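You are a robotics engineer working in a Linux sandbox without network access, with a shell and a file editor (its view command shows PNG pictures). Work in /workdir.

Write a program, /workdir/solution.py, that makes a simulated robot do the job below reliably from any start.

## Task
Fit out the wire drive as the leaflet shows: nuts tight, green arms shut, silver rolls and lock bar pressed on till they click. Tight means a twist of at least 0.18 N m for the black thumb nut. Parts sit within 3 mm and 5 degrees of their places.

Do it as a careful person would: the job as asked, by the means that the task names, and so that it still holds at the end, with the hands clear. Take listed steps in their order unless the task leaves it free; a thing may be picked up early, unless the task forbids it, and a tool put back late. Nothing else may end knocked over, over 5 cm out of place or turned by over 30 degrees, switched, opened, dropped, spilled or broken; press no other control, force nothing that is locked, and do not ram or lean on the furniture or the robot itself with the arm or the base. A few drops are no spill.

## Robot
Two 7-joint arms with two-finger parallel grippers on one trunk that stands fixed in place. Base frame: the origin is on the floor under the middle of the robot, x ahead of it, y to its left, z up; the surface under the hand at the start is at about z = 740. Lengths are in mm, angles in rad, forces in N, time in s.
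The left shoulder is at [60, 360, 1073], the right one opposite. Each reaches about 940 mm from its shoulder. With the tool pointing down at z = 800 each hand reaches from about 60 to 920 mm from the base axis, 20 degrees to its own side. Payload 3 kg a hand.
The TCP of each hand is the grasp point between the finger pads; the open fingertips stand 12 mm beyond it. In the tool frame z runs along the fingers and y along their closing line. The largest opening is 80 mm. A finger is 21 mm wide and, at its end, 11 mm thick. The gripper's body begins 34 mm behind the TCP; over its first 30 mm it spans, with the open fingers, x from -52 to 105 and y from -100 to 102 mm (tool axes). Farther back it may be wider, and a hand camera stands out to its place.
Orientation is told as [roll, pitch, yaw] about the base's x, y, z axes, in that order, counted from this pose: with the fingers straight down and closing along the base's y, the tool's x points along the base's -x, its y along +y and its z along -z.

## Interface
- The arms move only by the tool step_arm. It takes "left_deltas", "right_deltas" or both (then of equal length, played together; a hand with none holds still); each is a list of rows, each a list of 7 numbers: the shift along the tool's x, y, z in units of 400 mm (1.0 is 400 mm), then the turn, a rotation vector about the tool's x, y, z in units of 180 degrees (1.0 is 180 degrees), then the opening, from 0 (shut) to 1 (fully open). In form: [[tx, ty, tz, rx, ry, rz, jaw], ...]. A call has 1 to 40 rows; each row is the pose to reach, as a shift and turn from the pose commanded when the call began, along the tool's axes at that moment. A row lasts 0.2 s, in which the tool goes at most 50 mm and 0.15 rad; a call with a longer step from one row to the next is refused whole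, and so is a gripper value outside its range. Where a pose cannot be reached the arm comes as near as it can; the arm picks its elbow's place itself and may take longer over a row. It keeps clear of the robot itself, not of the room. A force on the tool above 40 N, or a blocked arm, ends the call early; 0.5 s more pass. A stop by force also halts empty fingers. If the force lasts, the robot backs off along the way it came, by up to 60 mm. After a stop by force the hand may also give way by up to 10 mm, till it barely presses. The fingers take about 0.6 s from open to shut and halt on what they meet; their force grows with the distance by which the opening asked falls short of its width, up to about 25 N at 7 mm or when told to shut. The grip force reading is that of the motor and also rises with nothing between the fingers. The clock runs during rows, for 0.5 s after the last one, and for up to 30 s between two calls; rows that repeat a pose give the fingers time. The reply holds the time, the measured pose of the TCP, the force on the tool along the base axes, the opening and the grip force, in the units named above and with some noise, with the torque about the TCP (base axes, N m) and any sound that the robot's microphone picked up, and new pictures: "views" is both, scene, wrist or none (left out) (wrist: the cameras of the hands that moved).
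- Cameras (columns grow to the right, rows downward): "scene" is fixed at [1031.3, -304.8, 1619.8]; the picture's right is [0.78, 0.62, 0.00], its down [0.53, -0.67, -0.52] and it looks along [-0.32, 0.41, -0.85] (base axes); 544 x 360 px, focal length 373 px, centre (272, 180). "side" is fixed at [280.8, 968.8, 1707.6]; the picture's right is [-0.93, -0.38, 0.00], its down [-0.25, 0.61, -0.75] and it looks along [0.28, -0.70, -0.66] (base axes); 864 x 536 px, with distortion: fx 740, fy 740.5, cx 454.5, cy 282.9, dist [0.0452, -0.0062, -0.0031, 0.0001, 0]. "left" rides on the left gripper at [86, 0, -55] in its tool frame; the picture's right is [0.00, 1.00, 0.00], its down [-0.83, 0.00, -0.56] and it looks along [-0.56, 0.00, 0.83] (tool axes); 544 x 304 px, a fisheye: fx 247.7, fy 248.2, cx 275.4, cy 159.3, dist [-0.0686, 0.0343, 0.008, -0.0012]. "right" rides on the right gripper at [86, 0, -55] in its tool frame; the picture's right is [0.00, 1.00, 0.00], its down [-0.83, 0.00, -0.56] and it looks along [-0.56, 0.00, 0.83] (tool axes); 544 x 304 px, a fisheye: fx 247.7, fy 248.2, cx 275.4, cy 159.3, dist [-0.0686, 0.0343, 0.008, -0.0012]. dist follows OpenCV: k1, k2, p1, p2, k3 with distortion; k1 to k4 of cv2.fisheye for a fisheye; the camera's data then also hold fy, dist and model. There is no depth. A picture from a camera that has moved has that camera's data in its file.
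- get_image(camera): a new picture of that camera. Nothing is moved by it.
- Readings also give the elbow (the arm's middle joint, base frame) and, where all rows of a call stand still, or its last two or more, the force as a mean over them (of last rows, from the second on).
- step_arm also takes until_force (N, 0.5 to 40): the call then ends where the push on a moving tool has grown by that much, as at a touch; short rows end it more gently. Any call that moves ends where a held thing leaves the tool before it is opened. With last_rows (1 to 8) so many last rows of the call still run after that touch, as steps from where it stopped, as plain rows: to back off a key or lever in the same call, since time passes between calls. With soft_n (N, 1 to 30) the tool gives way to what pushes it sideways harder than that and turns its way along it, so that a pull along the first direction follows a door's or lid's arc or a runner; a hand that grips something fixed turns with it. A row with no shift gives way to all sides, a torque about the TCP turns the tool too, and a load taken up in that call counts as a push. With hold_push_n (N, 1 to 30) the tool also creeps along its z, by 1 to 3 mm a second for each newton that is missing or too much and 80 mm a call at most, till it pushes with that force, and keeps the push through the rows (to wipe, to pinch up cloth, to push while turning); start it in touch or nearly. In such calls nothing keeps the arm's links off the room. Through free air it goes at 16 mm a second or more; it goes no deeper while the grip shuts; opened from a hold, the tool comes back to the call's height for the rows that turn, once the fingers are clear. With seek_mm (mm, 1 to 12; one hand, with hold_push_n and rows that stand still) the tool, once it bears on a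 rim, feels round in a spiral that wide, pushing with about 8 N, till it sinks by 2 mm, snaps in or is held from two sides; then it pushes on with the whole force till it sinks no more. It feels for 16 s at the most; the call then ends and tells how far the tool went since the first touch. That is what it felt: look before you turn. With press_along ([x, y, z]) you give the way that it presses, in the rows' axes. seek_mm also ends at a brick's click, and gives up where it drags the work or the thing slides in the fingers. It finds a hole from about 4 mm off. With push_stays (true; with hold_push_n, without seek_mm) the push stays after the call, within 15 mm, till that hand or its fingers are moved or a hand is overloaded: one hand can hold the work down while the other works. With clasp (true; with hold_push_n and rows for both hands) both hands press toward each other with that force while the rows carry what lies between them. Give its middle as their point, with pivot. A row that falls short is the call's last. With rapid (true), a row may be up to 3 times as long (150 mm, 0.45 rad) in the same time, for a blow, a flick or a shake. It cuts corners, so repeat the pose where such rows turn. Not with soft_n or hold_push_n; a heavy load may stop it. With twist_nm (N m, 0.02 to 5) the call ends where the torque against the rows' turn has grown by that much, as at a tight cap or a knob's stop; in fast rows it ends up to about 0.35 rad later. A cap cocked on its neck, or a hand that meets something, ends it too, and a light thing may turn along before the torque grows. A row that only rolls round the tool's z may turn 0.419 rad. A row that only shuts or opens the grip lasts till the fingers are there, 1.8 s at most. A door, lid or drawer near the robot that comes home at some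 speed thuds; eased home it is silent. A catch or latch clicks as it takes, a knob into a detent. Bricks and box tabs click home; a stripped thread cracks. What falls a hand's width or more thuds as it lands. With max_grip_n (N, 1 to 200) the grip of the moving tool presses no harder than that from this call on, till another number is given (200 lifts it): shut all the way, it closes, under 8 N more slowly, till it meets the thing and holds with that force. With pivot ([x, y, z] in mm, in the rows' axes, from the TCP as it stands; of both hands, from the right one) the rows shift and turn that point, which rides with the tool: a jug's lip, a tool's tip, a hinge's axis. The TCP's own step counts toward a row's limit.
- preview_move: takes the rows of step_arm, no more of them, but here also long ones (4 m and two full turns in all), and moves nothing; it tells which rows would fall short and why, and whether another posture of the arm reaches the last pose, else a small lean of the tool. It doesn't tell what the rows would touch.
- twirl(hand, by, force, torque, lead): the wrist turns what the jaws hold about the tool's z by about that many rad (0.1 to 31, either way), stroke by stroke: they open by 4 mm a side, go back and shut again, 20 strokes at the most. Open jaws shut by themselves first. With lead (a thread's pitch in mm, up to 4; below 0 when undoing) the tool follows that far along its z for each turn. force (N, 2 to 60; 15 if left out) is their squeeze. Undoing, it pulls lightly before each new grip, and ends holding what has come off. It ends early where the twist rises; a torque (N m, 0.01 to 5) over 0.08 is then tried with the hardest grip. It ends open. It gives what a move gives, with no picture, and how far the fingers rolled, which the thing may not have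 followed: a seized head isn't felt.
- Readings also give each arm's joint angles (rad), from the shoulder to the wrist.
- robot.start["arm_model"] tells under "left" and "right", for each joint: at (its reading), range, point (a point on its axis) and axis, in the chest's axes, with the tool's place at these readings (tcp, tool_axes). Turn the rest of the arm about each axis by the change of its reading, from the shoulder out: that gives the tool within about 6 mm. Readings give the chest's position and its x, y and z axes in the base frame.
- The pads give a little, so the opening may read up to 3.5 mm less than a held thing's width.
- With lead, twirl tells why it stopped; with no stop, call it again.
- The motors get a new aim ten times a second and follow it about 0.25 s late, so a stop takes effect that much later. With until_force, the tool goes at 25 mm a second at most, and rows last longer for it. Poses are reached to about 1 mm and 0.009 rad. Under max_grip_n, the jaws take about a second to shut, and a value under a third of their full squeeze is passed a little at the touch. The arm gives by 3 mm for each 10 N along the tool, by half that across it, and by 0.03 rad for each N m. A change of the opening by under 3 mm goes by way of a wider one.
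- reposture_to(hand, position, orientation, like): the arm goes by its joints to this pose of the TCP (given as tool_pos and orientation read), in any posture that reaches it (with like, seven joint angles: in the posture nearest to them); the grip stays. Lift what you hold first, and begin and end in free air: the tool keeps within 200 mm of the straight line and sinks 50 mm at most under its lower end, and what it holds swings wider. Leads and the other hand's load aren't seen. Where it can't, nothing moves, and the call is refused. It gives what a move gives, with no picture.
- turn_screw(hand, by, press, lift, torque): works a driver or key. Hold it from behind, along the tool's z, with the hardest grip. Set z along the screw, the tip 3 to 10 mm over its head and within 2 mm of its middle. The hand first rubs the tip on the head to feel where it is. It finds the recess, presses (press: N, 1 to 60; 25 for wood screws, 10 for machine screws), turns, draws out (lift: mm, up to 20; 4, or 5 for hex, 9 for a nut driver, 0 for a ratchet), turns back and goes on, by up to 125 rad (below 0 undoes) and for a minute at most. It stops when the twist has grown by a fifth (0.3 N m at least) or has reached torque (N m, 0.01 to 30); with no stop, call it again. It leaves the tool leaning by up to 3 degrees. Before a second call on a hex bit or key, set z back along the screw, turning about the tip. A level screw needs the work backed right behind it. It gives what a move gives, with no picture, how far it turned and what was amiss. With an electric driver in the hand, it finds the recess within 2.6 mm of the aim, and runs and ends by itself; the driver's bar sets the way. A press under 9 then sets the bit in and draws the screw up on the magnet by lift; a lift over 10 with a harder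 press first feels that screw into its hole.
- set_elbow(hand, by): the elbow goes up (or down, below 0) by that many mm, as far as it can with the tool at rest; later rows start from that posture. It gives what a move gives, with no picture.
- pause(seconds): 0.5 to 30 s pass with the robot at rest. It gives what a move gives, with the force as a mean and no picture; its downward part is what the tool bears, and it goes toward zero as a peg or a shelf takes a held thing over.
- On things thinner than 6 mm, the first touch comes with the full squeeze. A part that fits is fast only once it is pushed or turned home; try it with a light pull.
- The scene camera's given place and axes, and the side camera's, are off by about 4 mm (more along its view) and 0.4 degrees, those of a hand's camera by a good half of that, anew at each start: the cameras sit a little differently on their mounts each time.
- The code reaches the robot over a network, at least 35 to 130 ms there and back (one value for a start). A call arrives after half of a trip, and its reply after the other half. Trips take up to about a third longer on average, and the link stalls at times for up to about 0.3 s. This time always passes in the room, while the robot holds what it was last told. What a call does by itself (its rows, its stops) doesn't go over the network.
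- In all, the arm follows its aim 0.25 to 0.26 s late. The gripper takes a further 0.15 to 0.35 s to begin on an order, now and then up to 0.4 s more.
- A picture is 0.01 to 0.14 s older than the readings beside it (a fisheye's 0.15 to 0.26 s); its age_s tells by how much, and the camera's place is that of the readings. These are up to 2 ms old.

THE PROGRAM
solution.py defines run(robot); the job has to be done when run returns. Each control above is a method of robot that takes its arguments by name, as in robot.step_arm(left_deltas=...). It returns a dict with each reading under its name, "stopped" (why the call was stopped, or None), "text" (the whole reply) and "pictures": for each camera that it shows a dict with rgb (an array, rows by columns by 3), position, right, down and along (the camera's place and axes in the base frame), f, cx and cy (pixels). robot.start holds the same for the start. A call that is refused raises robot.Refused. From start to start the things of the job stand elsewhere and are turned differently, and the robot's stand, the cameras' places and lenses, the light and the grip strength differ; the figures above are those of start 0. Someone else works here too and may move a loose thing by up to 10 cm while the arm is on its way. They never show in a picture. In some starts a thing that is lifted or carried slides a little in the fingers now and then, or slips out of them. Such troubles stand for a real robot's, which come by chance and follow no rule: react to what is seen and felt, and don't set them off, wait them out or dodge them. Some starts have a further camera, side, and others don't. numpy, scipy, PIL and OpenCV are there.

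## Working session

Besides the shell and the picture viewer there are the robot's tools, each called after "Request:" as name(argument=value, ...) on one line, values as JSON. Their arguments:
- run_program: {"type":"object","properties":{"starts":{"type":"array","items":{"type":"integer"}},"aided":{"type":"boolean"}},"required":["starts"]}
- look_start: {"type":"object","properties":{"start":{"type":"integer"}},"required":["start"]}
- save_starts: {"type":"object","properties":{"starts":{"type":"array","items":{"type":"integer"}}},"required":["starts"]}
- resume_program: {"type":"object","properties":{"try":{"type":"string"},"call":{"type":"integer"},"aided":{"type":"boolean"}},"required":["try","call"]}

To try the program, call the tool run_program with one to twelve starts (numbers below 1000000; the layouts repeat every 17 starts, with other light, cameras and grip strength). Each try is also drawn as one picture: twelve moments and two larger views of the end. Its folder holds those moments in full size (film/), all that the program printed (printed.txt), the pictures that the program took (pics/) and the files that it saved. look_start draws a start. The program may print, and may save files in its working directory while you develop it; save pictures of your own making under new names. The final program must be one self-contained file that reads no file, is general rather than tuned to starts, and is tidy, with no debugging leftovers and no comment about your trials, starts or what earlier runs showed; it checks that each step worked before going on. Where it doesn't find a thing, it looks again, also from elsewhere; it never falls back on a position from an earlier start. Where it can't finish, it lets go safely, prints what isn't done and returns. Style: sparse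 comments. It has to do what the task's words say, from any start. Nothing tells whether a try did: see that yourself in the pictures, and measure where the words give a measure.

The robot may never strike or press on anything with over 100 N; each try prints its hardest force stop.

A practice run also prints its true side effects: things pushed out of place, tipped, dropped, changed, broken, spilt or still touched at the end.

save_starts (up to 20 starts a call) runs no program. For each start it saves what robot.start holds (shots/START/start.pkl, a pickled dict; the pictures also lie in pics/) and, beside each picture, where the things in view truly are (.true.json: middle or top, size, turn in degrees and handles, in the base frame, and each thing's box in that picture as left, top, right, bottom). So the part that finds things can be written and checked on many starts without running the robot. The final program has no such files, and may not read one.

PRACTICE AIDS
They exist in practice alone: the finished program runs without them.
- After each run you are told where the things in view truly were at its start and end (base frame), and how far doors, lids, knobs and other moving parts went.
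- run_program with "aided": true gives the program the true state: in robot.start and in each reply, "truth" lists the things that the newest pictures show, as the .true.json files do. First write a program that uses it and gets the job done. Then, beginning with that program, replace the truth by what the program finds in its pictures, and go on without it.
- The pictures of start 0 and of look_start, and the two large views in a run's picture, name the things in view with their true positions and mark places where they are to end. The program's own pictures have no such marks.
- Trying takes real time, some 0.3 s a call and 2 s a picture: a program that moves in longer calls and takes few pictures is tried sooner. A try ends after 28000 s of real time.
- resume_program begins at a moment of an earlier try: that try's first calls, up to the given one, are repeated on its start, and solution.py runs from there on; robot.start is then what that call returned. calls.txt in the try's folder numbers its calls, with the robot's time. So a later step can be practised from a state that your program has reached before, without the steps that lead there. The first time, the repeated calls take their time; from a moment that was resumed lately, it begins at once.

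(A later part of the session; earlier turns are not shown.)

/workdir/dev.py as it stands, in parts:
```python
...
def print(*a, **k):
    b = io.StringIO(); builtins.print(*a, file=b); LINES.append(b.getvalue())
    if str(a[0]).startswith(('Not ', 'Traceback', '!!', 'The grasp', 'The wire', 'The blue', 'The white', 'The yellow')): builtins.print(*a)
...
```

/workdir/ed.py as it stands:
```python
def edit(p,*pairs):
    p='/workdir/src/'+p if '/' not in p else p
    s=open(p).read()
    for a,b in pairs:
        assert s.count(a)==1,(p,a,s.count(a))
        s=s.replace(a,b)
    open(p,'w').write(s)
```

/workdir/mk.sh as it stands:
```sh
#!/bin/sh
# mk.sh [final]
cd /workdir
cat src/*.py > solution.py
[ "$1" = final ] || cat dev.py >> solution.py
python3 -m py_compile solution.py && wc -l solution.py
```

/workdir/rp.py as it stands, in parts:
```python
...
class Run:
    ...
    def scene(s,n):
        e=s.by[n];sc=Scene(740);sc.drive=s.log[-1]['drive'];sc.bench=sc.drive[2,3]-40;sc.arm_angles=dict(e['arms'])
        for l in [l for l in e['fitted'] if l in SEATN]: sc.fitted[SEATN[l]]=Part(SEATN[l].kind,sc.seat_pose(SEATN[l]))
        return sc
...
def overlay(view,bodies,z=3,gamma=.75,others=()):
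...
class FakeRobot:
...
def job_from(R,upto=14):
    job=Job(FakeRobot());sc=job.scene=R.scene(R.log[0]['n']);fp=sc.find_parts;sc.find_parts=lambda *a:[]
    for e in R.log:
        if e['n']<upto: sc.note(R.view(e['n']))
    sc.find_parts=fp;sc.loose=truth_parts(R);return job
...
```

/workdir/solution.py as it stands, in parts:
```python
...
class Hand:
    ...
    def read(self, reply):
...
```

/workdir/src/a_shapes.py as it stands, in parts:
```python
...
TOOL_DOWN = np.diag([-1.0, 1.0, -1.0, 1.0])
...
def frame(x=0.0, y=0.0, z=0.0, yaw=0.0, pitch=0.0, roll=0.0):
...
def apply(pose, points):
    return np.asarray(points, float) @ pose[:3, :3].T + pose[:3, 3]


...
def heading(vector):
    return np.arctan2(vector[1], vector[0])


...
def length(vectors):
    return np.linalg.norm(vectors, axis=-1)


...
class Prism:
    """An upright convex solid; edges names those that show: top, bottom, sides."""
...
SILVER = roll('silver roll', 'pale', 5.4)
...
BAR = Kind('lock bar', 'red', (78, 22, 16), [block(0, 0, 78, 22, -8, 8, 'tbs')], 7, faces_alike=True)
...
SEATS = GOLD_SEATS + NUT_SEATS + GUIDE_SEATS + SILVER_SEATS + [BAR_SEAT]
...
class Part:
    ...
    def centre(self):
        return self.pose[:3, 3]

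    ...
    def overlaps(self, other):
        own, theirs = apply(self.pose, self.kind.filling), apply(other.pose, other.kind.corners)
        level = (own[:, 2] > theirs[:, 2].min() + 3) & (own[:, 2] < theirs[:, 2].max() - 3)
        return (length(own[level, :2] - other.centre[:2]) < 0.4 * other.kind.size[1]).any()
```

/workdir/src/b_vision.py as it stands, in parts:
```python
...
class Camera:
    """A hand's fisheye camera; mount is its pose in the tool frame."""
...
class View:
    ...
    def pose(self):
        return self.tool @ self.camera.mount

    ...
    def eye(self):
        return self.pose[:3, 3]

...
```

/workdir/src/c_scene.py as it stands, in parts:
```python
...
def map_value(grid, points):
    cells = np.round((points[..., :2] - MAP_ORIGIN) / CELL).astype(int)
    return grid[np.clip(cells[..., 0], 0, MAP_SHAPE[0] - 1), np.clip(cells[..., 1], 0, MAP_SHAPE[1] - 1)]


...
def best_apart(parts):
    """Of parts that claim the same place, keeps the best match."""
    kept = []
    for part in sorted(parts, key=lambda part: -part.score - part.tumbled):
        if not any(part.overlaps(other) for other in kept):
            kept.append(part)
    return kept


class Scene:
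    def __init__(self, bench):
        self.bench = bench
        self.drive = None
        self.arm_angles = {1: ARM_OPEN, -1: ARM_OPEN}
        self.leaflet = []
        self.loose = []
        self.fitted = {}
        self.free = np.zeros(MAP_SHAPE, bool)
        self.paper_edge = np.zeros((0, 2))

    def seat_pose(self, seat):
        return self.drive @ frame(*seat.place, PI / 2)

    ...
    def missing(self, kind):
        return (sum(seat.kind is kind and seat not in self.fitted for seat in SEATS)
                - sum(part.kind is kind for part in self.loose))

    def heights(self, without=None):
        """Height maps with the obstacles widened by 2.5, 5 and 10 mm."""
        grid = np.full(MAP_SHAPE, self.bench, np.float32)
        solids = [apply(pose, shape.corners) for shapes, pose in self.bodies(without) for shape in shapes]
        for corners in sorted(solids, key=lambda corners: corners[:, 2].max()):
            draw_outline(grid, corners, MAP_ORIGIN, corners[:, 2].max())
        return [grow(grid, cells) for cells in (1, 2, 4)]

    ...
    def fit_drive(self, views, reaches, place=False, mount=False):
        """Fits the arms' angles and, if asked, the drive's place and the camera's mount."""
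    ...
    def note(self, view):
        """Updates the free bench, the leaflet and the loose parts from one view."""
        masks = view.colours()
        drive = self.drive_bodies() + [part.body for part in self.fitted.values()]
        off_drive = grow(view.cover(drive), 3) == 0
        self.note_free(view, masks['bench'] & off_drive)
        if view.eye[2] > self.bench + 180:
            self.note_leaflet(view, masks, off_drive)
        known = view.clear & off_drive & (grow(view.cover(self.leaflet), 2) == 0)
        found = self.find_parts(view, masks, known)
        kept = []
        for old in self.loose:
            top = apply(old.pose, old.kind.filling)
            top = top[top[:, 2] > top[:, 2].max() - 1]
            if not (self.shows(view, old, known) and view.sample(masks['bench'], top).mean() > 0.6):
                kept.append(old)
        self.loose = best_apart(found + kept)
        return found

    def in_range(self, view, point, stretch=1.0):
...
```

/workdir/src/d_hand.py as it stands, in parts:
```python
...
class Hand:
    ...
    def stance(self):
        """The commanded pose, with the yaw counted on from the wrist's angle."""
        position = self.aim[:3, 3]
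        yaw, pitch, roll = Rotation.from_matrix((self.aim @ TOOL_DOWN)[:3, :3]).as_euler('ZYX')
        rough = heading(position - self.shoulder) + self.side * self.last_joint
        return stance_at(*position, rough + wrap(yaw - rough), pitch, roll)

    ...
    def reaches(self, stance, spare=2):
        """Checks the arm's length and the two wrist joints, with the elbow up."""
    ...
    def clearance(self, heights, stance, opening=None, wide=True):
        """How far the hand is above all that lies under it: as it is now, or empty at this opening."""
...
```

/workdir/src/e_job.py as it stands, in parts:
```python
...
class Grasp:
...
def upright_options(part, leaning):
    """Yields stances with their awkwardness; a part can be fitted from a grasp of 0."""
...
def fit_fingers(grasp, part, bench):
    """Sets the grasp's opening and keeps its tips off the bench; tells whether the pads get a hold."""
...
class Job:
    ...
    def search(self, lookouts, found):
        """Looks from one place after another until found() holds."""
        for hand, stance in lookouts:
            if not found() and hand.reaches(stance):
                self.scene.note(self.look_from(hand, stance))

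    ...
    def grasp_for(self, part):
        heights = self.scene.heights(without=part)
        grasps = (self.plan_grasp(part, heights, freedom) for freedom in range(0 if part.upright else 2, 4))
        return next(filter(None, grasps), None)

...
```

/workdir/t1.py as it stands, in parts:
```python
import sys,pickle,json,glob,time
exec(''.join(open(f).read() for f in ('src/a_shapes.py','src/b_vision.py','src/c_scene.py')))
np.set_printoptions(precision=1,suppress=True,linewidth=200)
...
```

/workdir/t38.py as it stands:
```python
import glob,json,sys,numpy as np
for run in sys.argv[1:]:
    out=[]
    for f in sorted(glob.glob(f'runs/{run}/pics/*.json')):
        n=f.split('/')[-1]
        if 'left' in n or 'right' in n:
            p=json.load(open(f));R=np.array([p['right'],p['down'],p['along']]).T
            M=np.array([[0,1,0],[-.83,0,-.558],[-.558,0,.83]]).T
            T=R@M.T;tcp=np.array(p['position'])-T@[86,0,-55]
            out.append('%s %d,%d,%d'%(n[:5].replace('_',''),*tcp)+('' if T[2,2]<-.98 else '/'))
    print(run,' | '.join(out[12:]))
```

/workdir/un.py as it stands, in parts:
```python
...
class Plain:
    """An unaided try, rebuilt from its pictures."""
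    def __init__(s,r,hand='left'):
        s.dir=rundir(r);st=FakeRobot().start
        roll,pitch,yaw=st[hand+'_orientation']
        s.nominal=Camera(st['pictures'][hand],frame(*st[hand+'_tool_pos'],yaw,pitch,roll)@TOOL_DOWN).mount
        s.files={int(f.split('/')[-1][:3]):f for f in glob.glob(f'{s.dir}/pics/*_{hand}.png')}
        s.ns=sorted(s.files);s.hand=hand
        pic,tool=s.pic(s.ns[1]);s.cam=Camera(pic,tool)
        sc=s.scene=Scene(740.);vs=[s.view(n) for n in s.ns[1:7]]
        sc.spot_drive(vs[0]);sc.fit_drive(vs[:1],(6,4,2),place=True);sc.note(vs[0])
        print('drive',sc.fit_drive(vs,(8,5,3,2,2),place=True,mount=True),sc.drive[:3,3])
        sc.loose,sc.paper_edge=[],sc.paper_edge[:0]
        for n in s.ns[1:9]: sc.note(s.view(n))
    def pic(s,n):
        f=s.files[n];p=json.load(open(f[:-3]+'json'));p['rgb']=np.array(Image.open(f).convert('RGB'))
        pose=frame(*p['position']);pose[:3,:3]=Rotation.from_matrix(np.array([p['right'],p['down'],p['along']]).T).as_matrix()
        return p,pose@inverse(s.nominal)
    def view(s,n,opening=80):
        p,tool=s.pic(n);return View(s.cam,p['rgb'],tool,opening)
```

View /workdir/runs/049_start506/film.png

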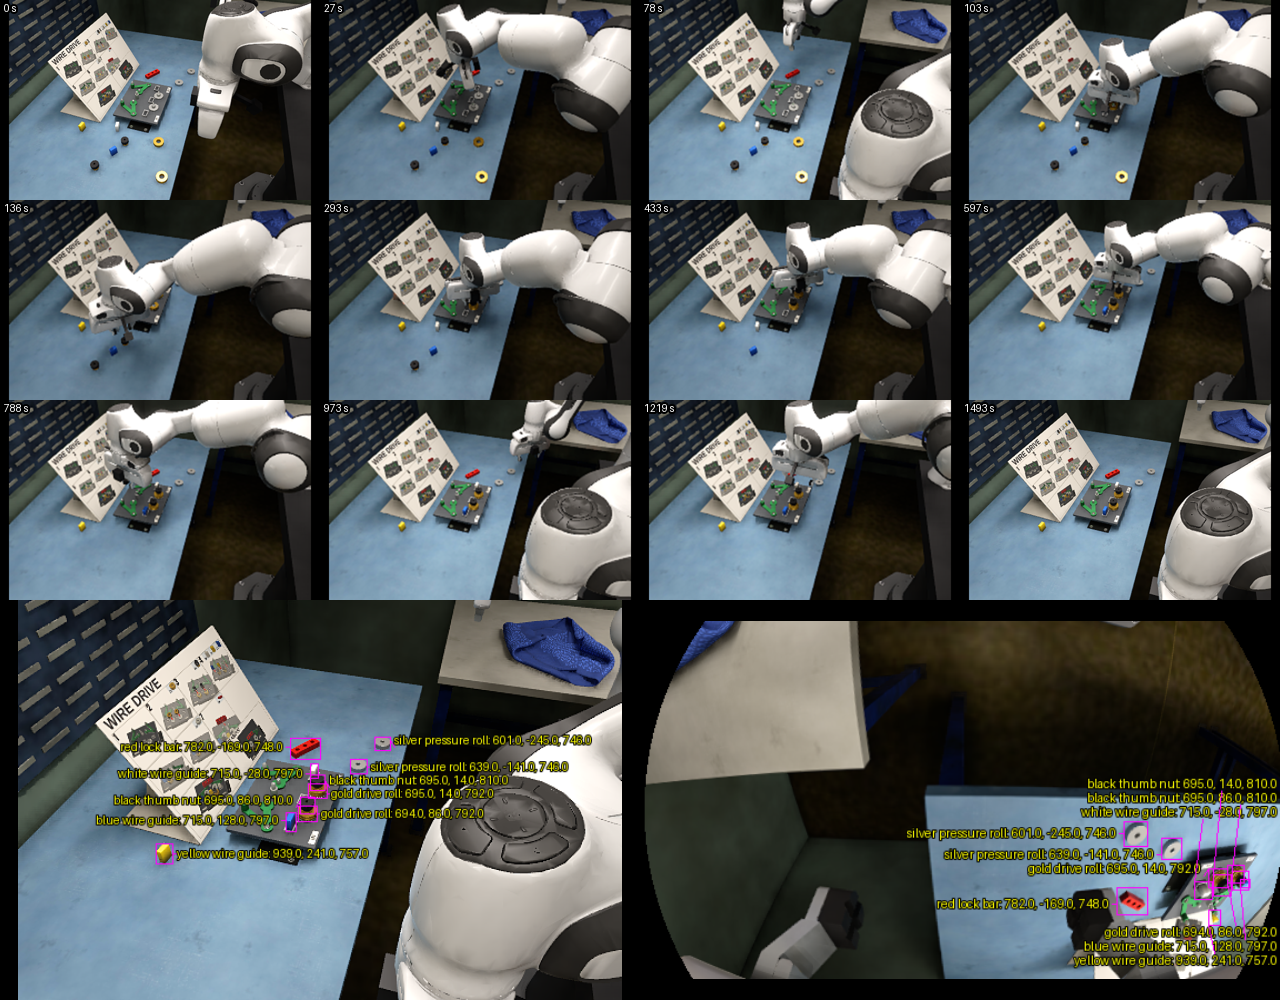

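```bash
cd /workdir; export OMP_NUM_THREADS=1 OPENBLAS_NUM_THREADS=1; python3 t38.py 049_start506 | cut -c1-1500; cat > t49.py <<'E'
from un import *
P=Plain('049_start506');sc=P.scene
print([(p.kind.name,p.centre,round(p.score,2),np.degrees(heading(p.pose[:3,0])).round()) for p in sc.loose])
def leaf(sc):
    st,foot=sc.leaflet[0];print('leaflet foot',apply(foot,st[0].corners)[:4,:2].round().tolist())
leaf(sc)
job=Job(FakeRobot());job.scene=sc
sc.loose=[p for p in sc.loose if p.kind in (YELLOW,SILVER,BAR)]
pickle.dump((sc.drive,sc.bench,[(p.kind.name,p.pose,p.score) for p in sc.loose],sc.leaflet[0][1],[(s.outline,s.low,s.high) for s in sc.leaflet[0][0]]),open('/tmp/506.pkl','wb'))
y=[p for p in sc.loose if p.kind is YELLOW][0]
g=job.grasp_for(y);print('grasp',g and (g.hand.name,g.stance,g.cost,g.opening))
for n in P.ns[9:]:
    v=P.view(n)
    if v.eye[2]>sc.bench+180 and n>60:
        sc.note(v);print(n,v.tool[:3,3].round(),end=' ');leaf(sc)
        if n>90: break
R=Run('048_start421');j2=job_from(R);leaf(j2.scene)
E
python3 t49.py; python3 - <<'E'
import json,glob
for s in range(0,60):
    if s%17==13:
        for f in glob.glob(f'/workdir/shots/{s}/pics/*scene.true.json'):
            t=json.load(open(f));t=t['things'] if isinstance(t,dict) else t
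            print([q for q in t if 'leaf' in q['name']])
E
```

```text
049_start506 021r 760,-149,940 | 024l 633,219,821 | 029l 633,219,755 | 030l 695,85,842 | 037l 694,87,839 | 038l 583,350,820 | 042l 582,349,755 | 044l 693,13,840 | 050l 694,13,839 | 051l 754,255,824 | 055l 753,255,760 | 057l 693,84,851 | 079l 695,86,859 | 080l 811,376,826 | 084l 810,378,760 | 085l 695,14,852 | 102l 694,14,859 | 104l 772,308,835 | 107l 772,307,769 | 108l 714,126,831 | 114l 715,127,847 | 115l 805,202,832 | 118l 806,201,767 | 119l 715,-28,830 | 125l 713,-27,846 | 126l 631,300,941 | 128l 770,299,939 | 130r 629,-148,943 | 131r 760,-148,942 | 132r 760,-318,941 | 133r 630,-319,943 | 135l 531,81,940 | 136l 631,469,940 | 137l 771,470,940 | 138l 640,309,931 | 140l 780,309,930 | 143r 641,-208,931 | 144r 780,-209,931 | 146l 779,110,909 | 147l 781,110,909 | 150l 628,50,921 | 151l 628,300,920 | 153l 631,300,939 | 154l 770,299,940 | 156r 631,-149,941 | 157r 534,-208,816 | 158r 533,-208,816 | 159r 533,-208,816 | 160r 532,-209,816 | 163r 533,-209,816 | 164r 761,-150,941 | 165r 762,-318,941 | 166r 631,-319,941 | 167r 535,-334,816 | 168r 534,-333,816 | 169r 533,-334,815 | 170r 533,-335,817 | 172r 534,-335,816 | 175l 530,80,940 | 176l 632,470,940 | 177l 532,571,815 | 178l 532,570,815 | 179l 532,570,815 | 181l 532,571,815 | 182l 771,469,940 | 183l 639,310,929 | 185l 780,309,929 | 186l 523,202,816 | 187l 523,202,815 | 188l 523,201,816 | 189l 522,201,815 | 191l 523,201,815 | 193r 640,-209,931 | 194r 531,-292,816 | 195r 530,-291,815 | 196r 529,-291,816 | 198r 529,-292,816 | 200r 530,
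drive 0.87190074 [759.99  50.24 780.09]
[('gold roll', array([633.9 , 219.05, 746.09]), np.float32(0.98), np.float64(-4.0)), ('gold roll', array([583.65, 349.88, 746.09]), np.float32(0.98), np.float64(-13.0)), ('silver roll', array([ 639.22, -140.67,  746.09]), np.float32(0.97), np.float64(-2.0)), ('blue guide', array([774.94, 308.64, 757.09]), np.float32(0.96), np.float64(56.0)), ('lock bar', array([ 781.54, -169.11,  748.09]), np.float32(0.96), np.float64(58.0)), ('silver roll', array([ 600.42, -243.01,  746.09]), np.float32(0.95), np.float64(-2.0)), ('white guide', array([805.98, 202.49, 757.09]), np.float32(0.93), np.float64(105.0)), ('yellow guide', array([938.39, 241.12, 757.09]), np.float32(0.88), np.float64(79.0)), ('thumb nut', array([753.34, 255.75, 752.09]), np.float32(0.88), np.float64(3.0)), ('thumb nut', array([812.1 , 377.63, 752.09]), np.float32(0.86), np.float64(-3.0))]
leaflet foot [[1070.0, -256.0], [1084.0, 187.0], [891.0, 192.0], [877.0, -250.0]]
grasp ('left', array([938.39, 241.12, 773.09,   2.42,   1.1 ,   0.  ]), np.float64(3.2920620986210425), np.float64(40.78460969082653))
126 [631. 301. 942.] leaflet foot [[1070.0, -255.0], [1084.0, 188.0], [891.0, 193.0], [877.0, -249.0]]
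leaflet foot [[1069.0, -245.0], [1086.0, 188.0], [893.0, 195.0], [876.0, -237.0]]
[]
```

```bash
cd /workdir; export OMP_NUM_THREADS=1 OPENBLAS_NUM_THREADS=1; for r in 048_start421 045_start404; do awk '/== FIT yellow/{f=1} f&&/pick>move/{print; exit}' runs/$r/log.txt | cut -c1-200; done; cat > t50.py <<'E'
from rp import *
from collections import Counter
drive,bench,loose,foot,steps=pickle.load(open('/tmp/506.pkl','rb'))
def mk(dy=0,dyaw=0,dx=0,start=13):
    job=Job(FakeRobot(start));sc=job.scene;sc.drive=drive;sc.bench=bench
    sc.leaflet=[([Prism(o,l,h,'',True) for o,l,h in steps],frame(0,dy)@foot)]
    for s in SEATS[:6]: sc.fitted[s]=Part(s.kind,sc.seat_pose(s))
    y=Part(YELLOW,frame(939+dx,241,757,np.radians(82+dyaw)),.9);sc.loose=[y]
    return job,y
if __name__=='__main__':
  print(FakeRobot(0).start['chest position'],FakeRobot(13).start['chest position'])
  for dy,dyaw,dx in ((0,0,0),(0,-8,0),(0,6,0),(6,0,0),(12,0,0),(0,0,2),(6,-4,2)):
    job,y=mk(dy,dyaw,dx);t=time.time();g=job.grasp_for(y)
    print(dy,dyaw,dx,g and (g.hand.name,g.stance,round(g.cost,2),round(g.opening)),round(time.time()-t))
  job,y=mk();H=job.scene.heights(without=y);hand=job.left
  print('leaflet heights along y at x=939,980,1000',[[int(map_value(H[0],np.array([x,yy]))) for yy in (180,190,200)] for x in (900,939,980,1000)])
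  rows=[]
  for st,aw in upright_options(y,True):
    if -3.8<st[3]<2.7 and hand.reaches(st):
        g=Grasp(hand,st.copy(),False,aw)
        if fit_fingers(g,y,bench): rows.append((round(hand.clearance(H,g.stance,g.opening-6,False),1),round(aw,2),g.stance[3:].round(2).tolist(),round(g.opening)))
  print(len(rows));[print(r) for r in sorted(rows,reverse=True)[:12]]
E
python3 t50.py
```

```text
#116 637 l fit>fit>fetch>pick>move {'until_force': 6} p[940.8, 238.1, 771.9] o[-0.003, 1.098, 2.478] j41.0 F[-0.3, -0.3, 0.7] E995  
#142 727 l fit>fit>fetch>pick>move {'until_force': 6} p[939.1, 240.8, 773.5] o[0.0, 1.101, 2.496] j40.4 F[0.5, -0.1, 0.5] E1012  
[-0.1, -0.0, 1073.0] [-0.0, 0.1, 1073.0]
0 0 0 ('left', array([939.  , 241.  , 773.  ,   2.48,   1.1 ,   0.  ]), np.float64(3.29), 41) 2
0 -8 0 ('left', array([939.  , 241.  , 773.  ,   2.6 ,   1.1 ,   0.15]), np.float64(3.13), 43) 1
0 6 0 ('left', array([939.  , 241.  , 773.  ,   2.06,   0.95,  -0.3 ]), np.float64(3.48), 46) 1
6 0 0 ('left', array([939.  , 241.  , 773.  ,   2.48,   1.1 ,   0.  ]), np.float64(3.29), 41) 1
12 0 0 ('left', array([939.  , 241.  , 773.  ,   2.48,   1.1 ,   0.  ]), np.float64(3.79), 35) 1
0 0 2 ('left', array([941.  , 241.  , 773.  ,   2.48,   1.1 ,   0.  ]), np.float64(3.29), 41) 1
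6 -4 2 ('left', array([941.  , 241.  , 773.  ,   2.41,   1.1 ,  -0.15]), np.float64(3.52), 43) 1
leaflet heights along y at x=939,980,1000 [[776, 776, 740], [884, 884, 740], [980, 980, 740], [1016, 1016, 740]]
138
(np.float64(3.3), np.float64(2.2), [2.48, 1.1, 0.0], 41)
(np.float64(1.1), np.float64(2.71), [2.22, 1.1, -0.15], 43)
(np.float64(1.1), np.float64(2.42), [2.48, 1.1, -0.15], 43)
(np.float64(-0.7), np.float64(2.0), [2.48, 1.1, 0.0], 41)
(np.float64(-2.1), np.float64(2.47), [1.95, 0.8, -0.45], 52)
(np.float64(-2.9), np.float64(2.22), [2.48, 1.1, -0.15], 43)
(np.float64(-4.6), np.float64(2.94), [2.22, 1.1, -0.3], 45)
(np.float64(-5.2), np.float64(2.27), [1.95, 0.8, -0.45], 52)
(np.float64(-7.5), np.float64(2.62), [1.95, 0.95, -0.45], 51)
(np.float64(-8.2), np.float64(2.22), [-1.19, -0.56, 0.45], 51)
(np.float64(-8.6), np.float64(2.74), [2.22, 1.1, -0.3], 45)
(np.float64(-11.5), np.float64(2.42), [1.95, 0.95, -0.45], 51)
```

```bash
cd /workdir; export OMP_NUM_THREADS=1 OPENBLAS_NUM_THREADS=1; ls runs/049_start506/pics | grep png | head -22 | tr '\n' ' '; cat > t51.py <<'E'
from un import *
P=Plain('049_start506');sc=P.scene
Q=Plain.__new__(Plain);st=FakeRobot().start;roll,pitch,yaw=st['right_orientation']
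Q.nominal=Camera(st['pictures']['right'],frame(*st['right_tool_pos'],yaw,pitch,roll)@TOOL_DOWN).mount
Q.files={int(f.split('/')[-1][:3]):f for f in glob.glob(f'{P.dir}/pics/*_right.png')};Q.ns=sorted(Q.files)
Q.cam=Camera(*Q.pic(Q.ns[1]));print(sc.fit_drive([Q.view(Q.ns[1])],(10,6,3,2),mount=True),Q.ns[:6])
job=Job(FakeRobot(13));job.scene=sc
def rep(n):
    st,foot=sc.leaflet[0];print(n,'leaflet',apply(foot,st[0].corners)[1:3,:2].round().tolist(),[(p.kind.name,p.centre[:2].round(1).tolist(),round(float(p.score),2),round(np.degrees(heading(p.pose[:3,0])))) for p in sc.loose if p.centre[0]>820])
for n in Q.ns[2:4]: sc.note(Q.view(n));rep(n)
for n,op in ((24,55),(38,55),(51,43),(80,43),(104,26),(115,26)): sc.note(P.view(n,op));rep(n)
for s in SEATS[:6]: sc.fitted[s]=Part(s.kind,sc.seat_pose(s))
sc.loose=[p for p in sc.loose if p.kind in (YELLOW,SILVER,BAR)]
def plan():
    for y in sc.loose:
        if y.kind is YELLOW: g=job.grasp_for(y);print('   grasp',g and (g.hand.name,g.stance,g.cost,g.opening))
plan()
for n in (126,128,137,140): sc.note(P.view(n,19));rep(n);plan()
E
python3 t51.py
```

```text
000_left.png 000_right.png 000_scene.png 000_side.png 002_left.png 004_left.png 006_left.png 007_left.png 009_left.png 010_left.png 014_left.png 015_left.png 018_right.png 020_right.png 021_right.png 024_left.png 029_left.png 030_left.png 037_left.png 038_left.png 042_left.png 044_left.png drive 0.87190074 [759.99  50.24 780.09]
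0.8708486 [0, 18, 20, 21, 130, 131]
20 leaflet [[1084.0, 188.0], [891.0, 193.0]] [('yellow guide', [938.4, 241.1], 0.88, 79)]
21 leaflet [[1086.0, 187.0], [893.0, 194.0]] [('yellow guide', [938.4, 241.1], 0.88, 79)]
24 leaflet [[1086.0, 187.0], [893.0, 194.0]] [('yellow guide', [938.4, 241.1], 0.88, 79)]
38 leaflet [[1086.0, 187.0], [893.0, 194.0]] [('yellow guide', [938.4, 241.1], 0.88, 79)]
51 leaflet [[1086.0, 187.0], [893.0, 194.0]] [('yellow guide', [938.4, 241.1], 0.88, 79)]
80 leaflet [[1086.0, 187.0], [893.0, 194.0]] [('yellow guide', [938.4, 241.1], 0.88, 79)]
104 leaflet [[1086.0, 187.0], [893.0, 194.0]] [('yellow guide', [938.4, 241.1], 0.88, 79)]
115 leaflet [[1086.0, 187.0], [893.0, 194.0]] [('yellow guide', [938.4, 241.1], 0.88, 79), ('yellow guide', [926.7, 243.1], 0.7, 78)]
   grasp None
   grasp None
126 leaflet [[1086.0, 183.0], [893.0, 190.0]] [('yellow guide', [938.4, 241.1], 0.88, 79), ('yellow guide', [926.7, 243.1], 0.7, 78)]
   grasp None
   grasp None
128 leaflet [[1086.0, 183.0], [893.0, 190.0]] [('yellow guide', [938.4, 241.1], 0.88, 79), ('yellow guide', [926.7, 243.1], 0.7, 78)]
   grasp None
   grasp None
137 leaflet [[1086.0, 184.0], [893.0, 192.0]] [('yellow guide', [938.4, 240.8], 0.92, 85), ('yellow guide', [926.7, 243.1], 0.7, 78)]
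   grasp None
   grasp None
140 leaflet [[1086.0, 183.0], [893.0, 191.0]] [('yellow guide', [938.4, 240.8], 0.92, 85), ('yellow guide', [926.7, 243.1], 0.7, 78)]
   grasp None
   grasp None
```

```bash
cd /workdir; export OMP_NUM_THREADS=1 OPENBLAS_NUM_THREADS=1; python3 - <<'E'
import re,glob,numpy as np
real=[];ghost=[]
for f in sorted(glob.glob('runs/03[4-9]*/log.txt')+glob.glob('runs/04*/log.txt')):
    for l in open(f):
        if l.startswith('   SAW'):
            for it in l[7:].split(' | '):
                m=re.search(r'^(\w+) \[(.*?)\] s([\d.]+)( e\[(.*?)\]| \?)?',it.strip())
                if not m: continue
                if m[5] is None: ghost.append((float(m[3]),m[1],m[2],f[5:17],m[4]))
                else:
                    e=np.hypot(*map(float,m[5].split()))
                    (real if e<5 else ghost).append((float(m[3]),m[1],round(e),f[5:17]))
print(len(real),np.percentile([r[0] for r in real],[1,5,25,50]))
print(len(ghost));[print(g) for g in sorted(ghost,key=lambda g:-g[0])[:40]]
E
cat > t52.py <<'E'
from un import *
P=Plain('049_start506');sc=P.scene;v=P.view(115,26);f=sc.note(v)
print([(p.kind.name,p.centre,p.score) for p in f])
cv2.imwrite('v/a.png',overlay(v,[p.body for p in f],2)[...,::-1])
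E
python3 t52.py
```

```text
2435 [0.75 0.79 0.87 0.93]
58
(0.98, 'gold', 7, '038_start251')
(0.98, 'gold', '694.4 339.6', '042_start322', ' ?')
(0.98, 'gold', 5, '046_start410')
(0.97, 'gold', 6, '037_start243')
(0.97, 'silver', 5, '037_start243')
(0.97, 'gold', 7, '037_start243')
(0.96, 'gold', 6, '038_start251')
(0.96, 'silver', 5, '045_start409')
(0.95, 'white', 6, '038_start251')
(0.87, 'white', ' 762.9 -379.8', '045_start407', ' ?')
(0.86, 'yellow', 9, '038_start247')
(0.86, 'lock', ' 638.7 -136.9', '045_start408', None)
(0.86, 'white', 11, '046_start410')
(0.85, 'white', 11, '038_start244')
(0.85, 'lock', ' 821.  -115.3', '045_start408', None)
(0.84, 'yellow', 6, '038_start252')
(0.83, 'thumb', 5, '038_start254')
(0.82, 'white', 11, '037_start240')
(0.81, 'thumb', 6, '038_start251')
(0.8, 'lock', ' 826.1 -152.5', '045_start407', ' ?')
(0.8, 'white', 7, '048_start417')
(0.79, 'yellow', 12, '038_start247')
(0.78, 'yellow', 7, '037_start238')
(0.78, 'thumb', 6, '037_start243')
(0.78, 'yellow', 6, '044_start302')
(0.78, 'yellow', 14, '048_start417')
(0.77, 'yellow', 8, '044_start336')
(0.77, 'yellow', 9, '044_start353')
(0.77, 'white', '766.4 282.1', '048_start419', ' ?')
(0.76, 'lock', 5, '046_start415')
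(0.75, 'thumb', 5, '045_start405')
(0.75, 'yellow', '807.1 260.1', '045_start406', ' ?')
(0.75, 'white', 8, '046_start415')
(0.75, 'white', 15, '048_start416')
(0.74, 'white', '633.1 138.2', '037_start238', ' ?')
(0.74, 'white', '841.5 245.6', '037_start243', ' ?')
(0.73, 'white', 13, '038_start252')
(0.73, 'white', 8, '045_start405')
(0.73, 'white', 9, '045_start405')
(0.73, 'white', ' 761.2 -376.5', '045_start407', ' ?')
drive 0.87190074 [759.99  50.24 780.09]
[('white guide', array([805.57, 201.8 , 757.09]), np.float32(0.9415295)), ('yellow guide', array([926.69, 243.09, 757.09]), np.float32(0.7038816))]
```

View /workdir/v/a.png

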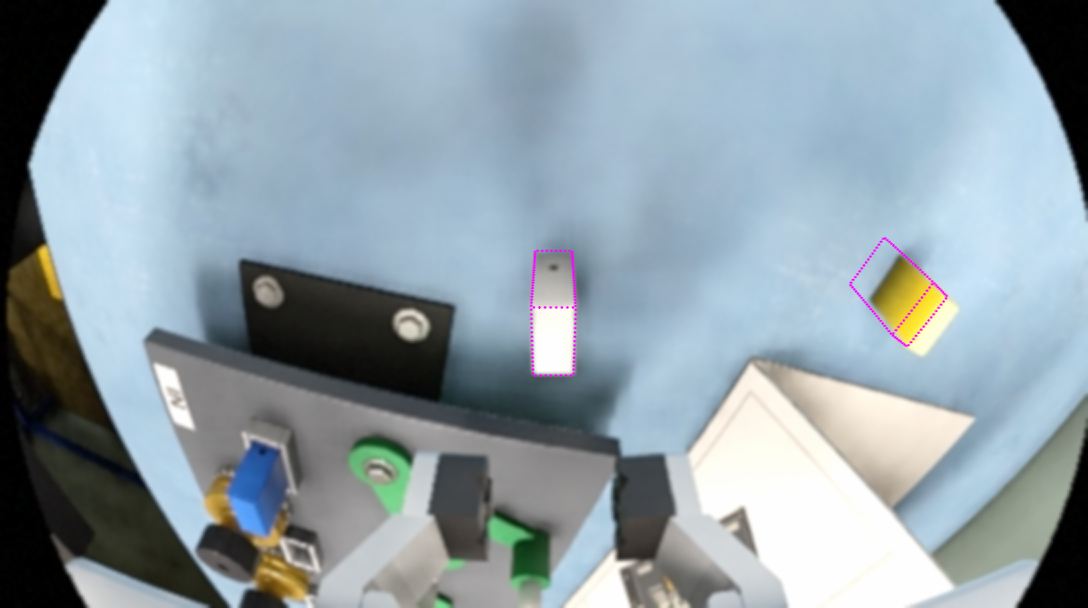

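```bash
cd /workdir; export OMP_NUM_THREADS=1 OPENBLAS_NUM_THREADS=1; python3 - <<'E'
from ed import edit
edit('c_scene.py',
("""    \"\"\"Of parts that claim the same place, keeps the best match.\"\"\"
    kept = []
    for part in sorted(parts, key=lambda part: -part.score - part.tumbled):
        if not any(part.overlaps(other) for other in kept):
""","""    \"\"\"Of parts that claim the same place, or are one seen twice, keeps the best match; best first.\"\"\"
    kept = []
    for part in sorted(parts, key=lambda part: -part.score - part.tumbled):
        if not any(part.overlaps(other) or part.kind is other.kind and length(part.centre - other.centre) < 22
                   for other in kept):
"""),
("""        self.loose = best_apart(found + kept)
        return found
""","""        self.loose = []
        for part in best_apart(found + kept):
            if self.missing(part.kind) > 0 or part.score > 0.8 or part.tumbled:
                self.loose.append(part)
        return found
"""))
E
python3 t51.py | tail -12
```

```text
80 leaflet [[1086.0, 187.0], [893.0, 194.0]] [('yellow guide', [938.4, 241.1], 0.88, 79)]
104 leaflet [[1086.0, 187.0], [893.0, 194.0]] [('yellow guide', [938.4, 241.1], 0.88, 79)]
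115 leaflet [[1086.0, 187.0], [893.0, 194.0]] [('yellow guide', [938.4, 241.1], 0.88, 79)]
   grasp ('left', array([938.39, 241.12, 773.09,   2.42,   1.1 ,   0.  ]), np.float64(3.2920620986210425), np.float64(40.78460969082653))
126 leaflet [[1086.0, 183.0], [893.0, 190.0]] [('yellow guide', [938.4, 241.1], 0.88, 79)]
   grasp ('left', array([938.39, 241.12, 773.09,   2.42,   1.1 ,   0.  ]), np.float64(3.2920620986210425), np.float64(40.78460969082653))
128 leaflet [[1086.0, 183.0], [893.0, 190.0]] [('yellow guide', [938.4, 241.1], 0.88, 79)]
   grasp ('left', array([938.39, 241.12, 773.09,   2.42,   1.1 ,   0.  ]), np.float64(3.2920620986210425), np.float64(40.78460969082653))
137 leaflet [[1086.0, 184.0], [893.0, 192.0]] [('yellow guide', [938.4, 240.8], 0.92, 85)]
   grasp ('left', array([938.4 , 240.84, 773.09,   2.52,   1.1 ,   0.  ]), np.float64(3.2951002238042415), np.float64(40.78460969082653))
140 leaflet [[1086.0, 183.0], [893.0, 191.0]] [('yellow guide', [938.4, 240.8], 0.92, 85)]
   grasp ('left', array([938.4 , 240.84, 773.09,   2.52,   1.1 ,   0.  ]), np.float64(3.2951002238042415), np.float64(40.78460969082653))
```

```bash
cd /workdir && ./mk.sh final && awk 'length>120' solution.py | wc -l && wc -l solution.py && diff solution.py old/final_049.py; python -c "import ast;ast.parse(open('solution.py').read())"
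```

```text
1778 solution.py
0
1778 solution.py
608c608
<     """Of parts that claim the same place, or are one seen twice, keeps the best match; best first."""
---
>     """Of parts that claim the same place, keeps the best match."""
611,612c611
<         if not any(part.overlaps(other) or part.kind is other.kind and length(part.centre - other.centre) < 22
<                    for other in kept):
---
>         if not any(part.overlaps(other) for other in kept):
776,779c775
<         self.loose = []
<         for part in best_apart(found + kept):
<             if self.missing(part.kind) > 0 or part.score > 0.8 or part.tumbled:
<                 self.loose.append(part)
---
>         self.loose = best_apart(found + kept)
```

```bash
cd /workdir && cp solution.py old/final_050.py && cp -r src old/src_050 && sed -n 600,620p solution.py && sed -n 740,830p solution.py
```

```text
def refine_on_bench(view, part, others):
    pose, share = align_part([view], part.kind, part.pose, (3, 3, 0, 0, 0, 0.3), others, (4, 2.5, 2))
    return Part(part.kind, pose, (part.score + share) / 2)


def best_apart(parts):
    """Of parts that claim the same place, or are one seen twice, keeps the best match; best first."""
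    kept = []
    for part in sorted(parts, key=lambda part: -part.score - part.tumbled):
        if not any(part.overlaps(other) or part.kind is other.kind and length(part.centre - other.centre) < 22
                   for other in kept):
            kept.append(part)
    return kept


class Scene:
    def __init__(self, bench):
        self.bench = bench
        self.drive = None
            return
        local = apply(inverse(foot), np.c_[self.paper_edge, np.full(len(self.paper_edge), self.bench)])
        middle = np.median(local[np.abs(local[:, 0]) < 4, 1])
        spans = np.arange(0, 420, CELL)
        ends = []
        for side in (-1, 1):
            probe = apply(foot, np.c_[spans * 0 + 14, middle + side * spans, spans * 0])
            bare = np.r_[map_value(self.free, probe), True].argmax()
            ends.append(middle + side * bare * CELL)
        if ends[1] - ends[0] < 100:
            return
        steps = [block(96 + 0.05 * z, np.mean(ends), 193 - 0.7 * z, ends[1] - ends[0], z, z + 12)
                 for z in range(0, 265, 12)]
        self.leaflet = [(steps, foot)]

    def note_free(self, view, bench):
        plain = cv2.erode(np.uint8(bench), np.ones((3, 3)))
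        in_range = length(map_level(self.bench) - view.eye) < 3 * (view.eye[2] - self.bench)
        self.free |= (view.sample(plain, map_level(self.bench)) > 0) & in_range

    def note(self, view):
        """Updates the free bench, the leaflet and the loose parts from one view."""
        masks = view.colours()
        drive = self.drive_bodies() + [part.body for part in self.fitted.values()]
        off_drive = grow(view.cover(drive), 3) == 0
        self.note_free(view, masks['bench'] & off_drive)
        if view.eye[2] > self.bench + 180:
            self.note_leaflet(view, masks, off_drive)
        known = view.clear & off_drive & (grow(view.cover(self.leaflet), 2) == 0)
        found = self.find_parts(view, masks, known)
        kept = []
        for old in self.loose:
            top = apply(old.pose, old.kind.filling)
            top = top[top[:, 2] > top[:, 2].max() - 1]
            if not (self.shows(view, old, known) and view.sample(masks['bench'], top).mean() > 0.6):
                kept.append(old)
        self.loose = []
        for part in best_apart(found + kept):
            if self.missing(part.kind) > 0 or part.score > 0.8 or part.tumbled:
                self.loose.append(part)
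        return found

    def in_range(self, view, point, stretch=1.0):
        return length(point - view.eye) < stretch * min(430, 2.2 * (view.eye[2] - self.bench))

    def find_parts(self, view, masks, known):
        matches = []
        for kind in KINDS:
            mask = cv2.morphologyEx(np.uint8(masks[kind.colour] & known), cv2.MORPH_OPEN, np.ones((3, 3)))
            votes = ndimage.binary_fill_holes(mask)
            labels, count = ndimage.label(votes)
            for blob in (labels == k + 1 for k in range(count)):
                matches += self.match_blob(view, np.float32(votes), known, kind, blob, masks['bench'])
        refined = [refine_on_bench(view, part, self.drive_bodies()) for part in matches
                   if not any(other.score > part.score + 0.1 and other.overlaps(part) for other in matches)]
        return [part for part in best_apart(refined) if part.score > 0.68 and self.shows(view, part, known)]

    def match_blob(self, view, votes, known, kind, blob, bench):
        """Matches for a blob of one colour, which may be made of up to three parts."""
        for _ in range(3):
            pixels = np.argwhere(blob)[:, ::-1]
            if len(pixels) < 25:
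                return
            spot = view.on_level(pixels.mean(0), self.bench)
            area = len(pixels) * (length(spot - view.eye) / view.camera.focal[0]) ** 2
            if not (0.3 * kind.size[0] * kind.size[1] < area < 5000 and self.in_range(view, spot, 1.15)
                    and bench[(grow(blob, 4) > 0) & ~blob].mean() > 0.2):
                return
            rests = [frame(z=self.bench) @ rest for rest in resting_poses(kind)]
            part = match_outline(view, votes, known, kind, rests, pixels)
            if part.score < 0.55:
                return
            yield part
            blob = blob & (grow(view.cover([part.body]), 2) == 0)

    def shows(self, view, part, known):
        """Whether enough of the part is in the picture to tell what and where it is."""
        points = apply(part.pose, part.kind.corners * 1.15)
        return (view.sample(view.camera.in_lens, points).all() and self.in_range(view, part.centre)
                and view.sample(known, apply(part.pose, part.kind.filling)).mean() > 0.85)


# ---------------------------------------------------------------- parts that have fallen

LYING = [frame(), frame(roll=PI), frame(pitch=PI / 2), frame(roll=PI / 2)]
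HOLE_HEIGHT = -5


def laid_down(kind, pose, level):
    """The nearest pose in which the part lies flat at this level."""
    up = pose[2, :3]
```

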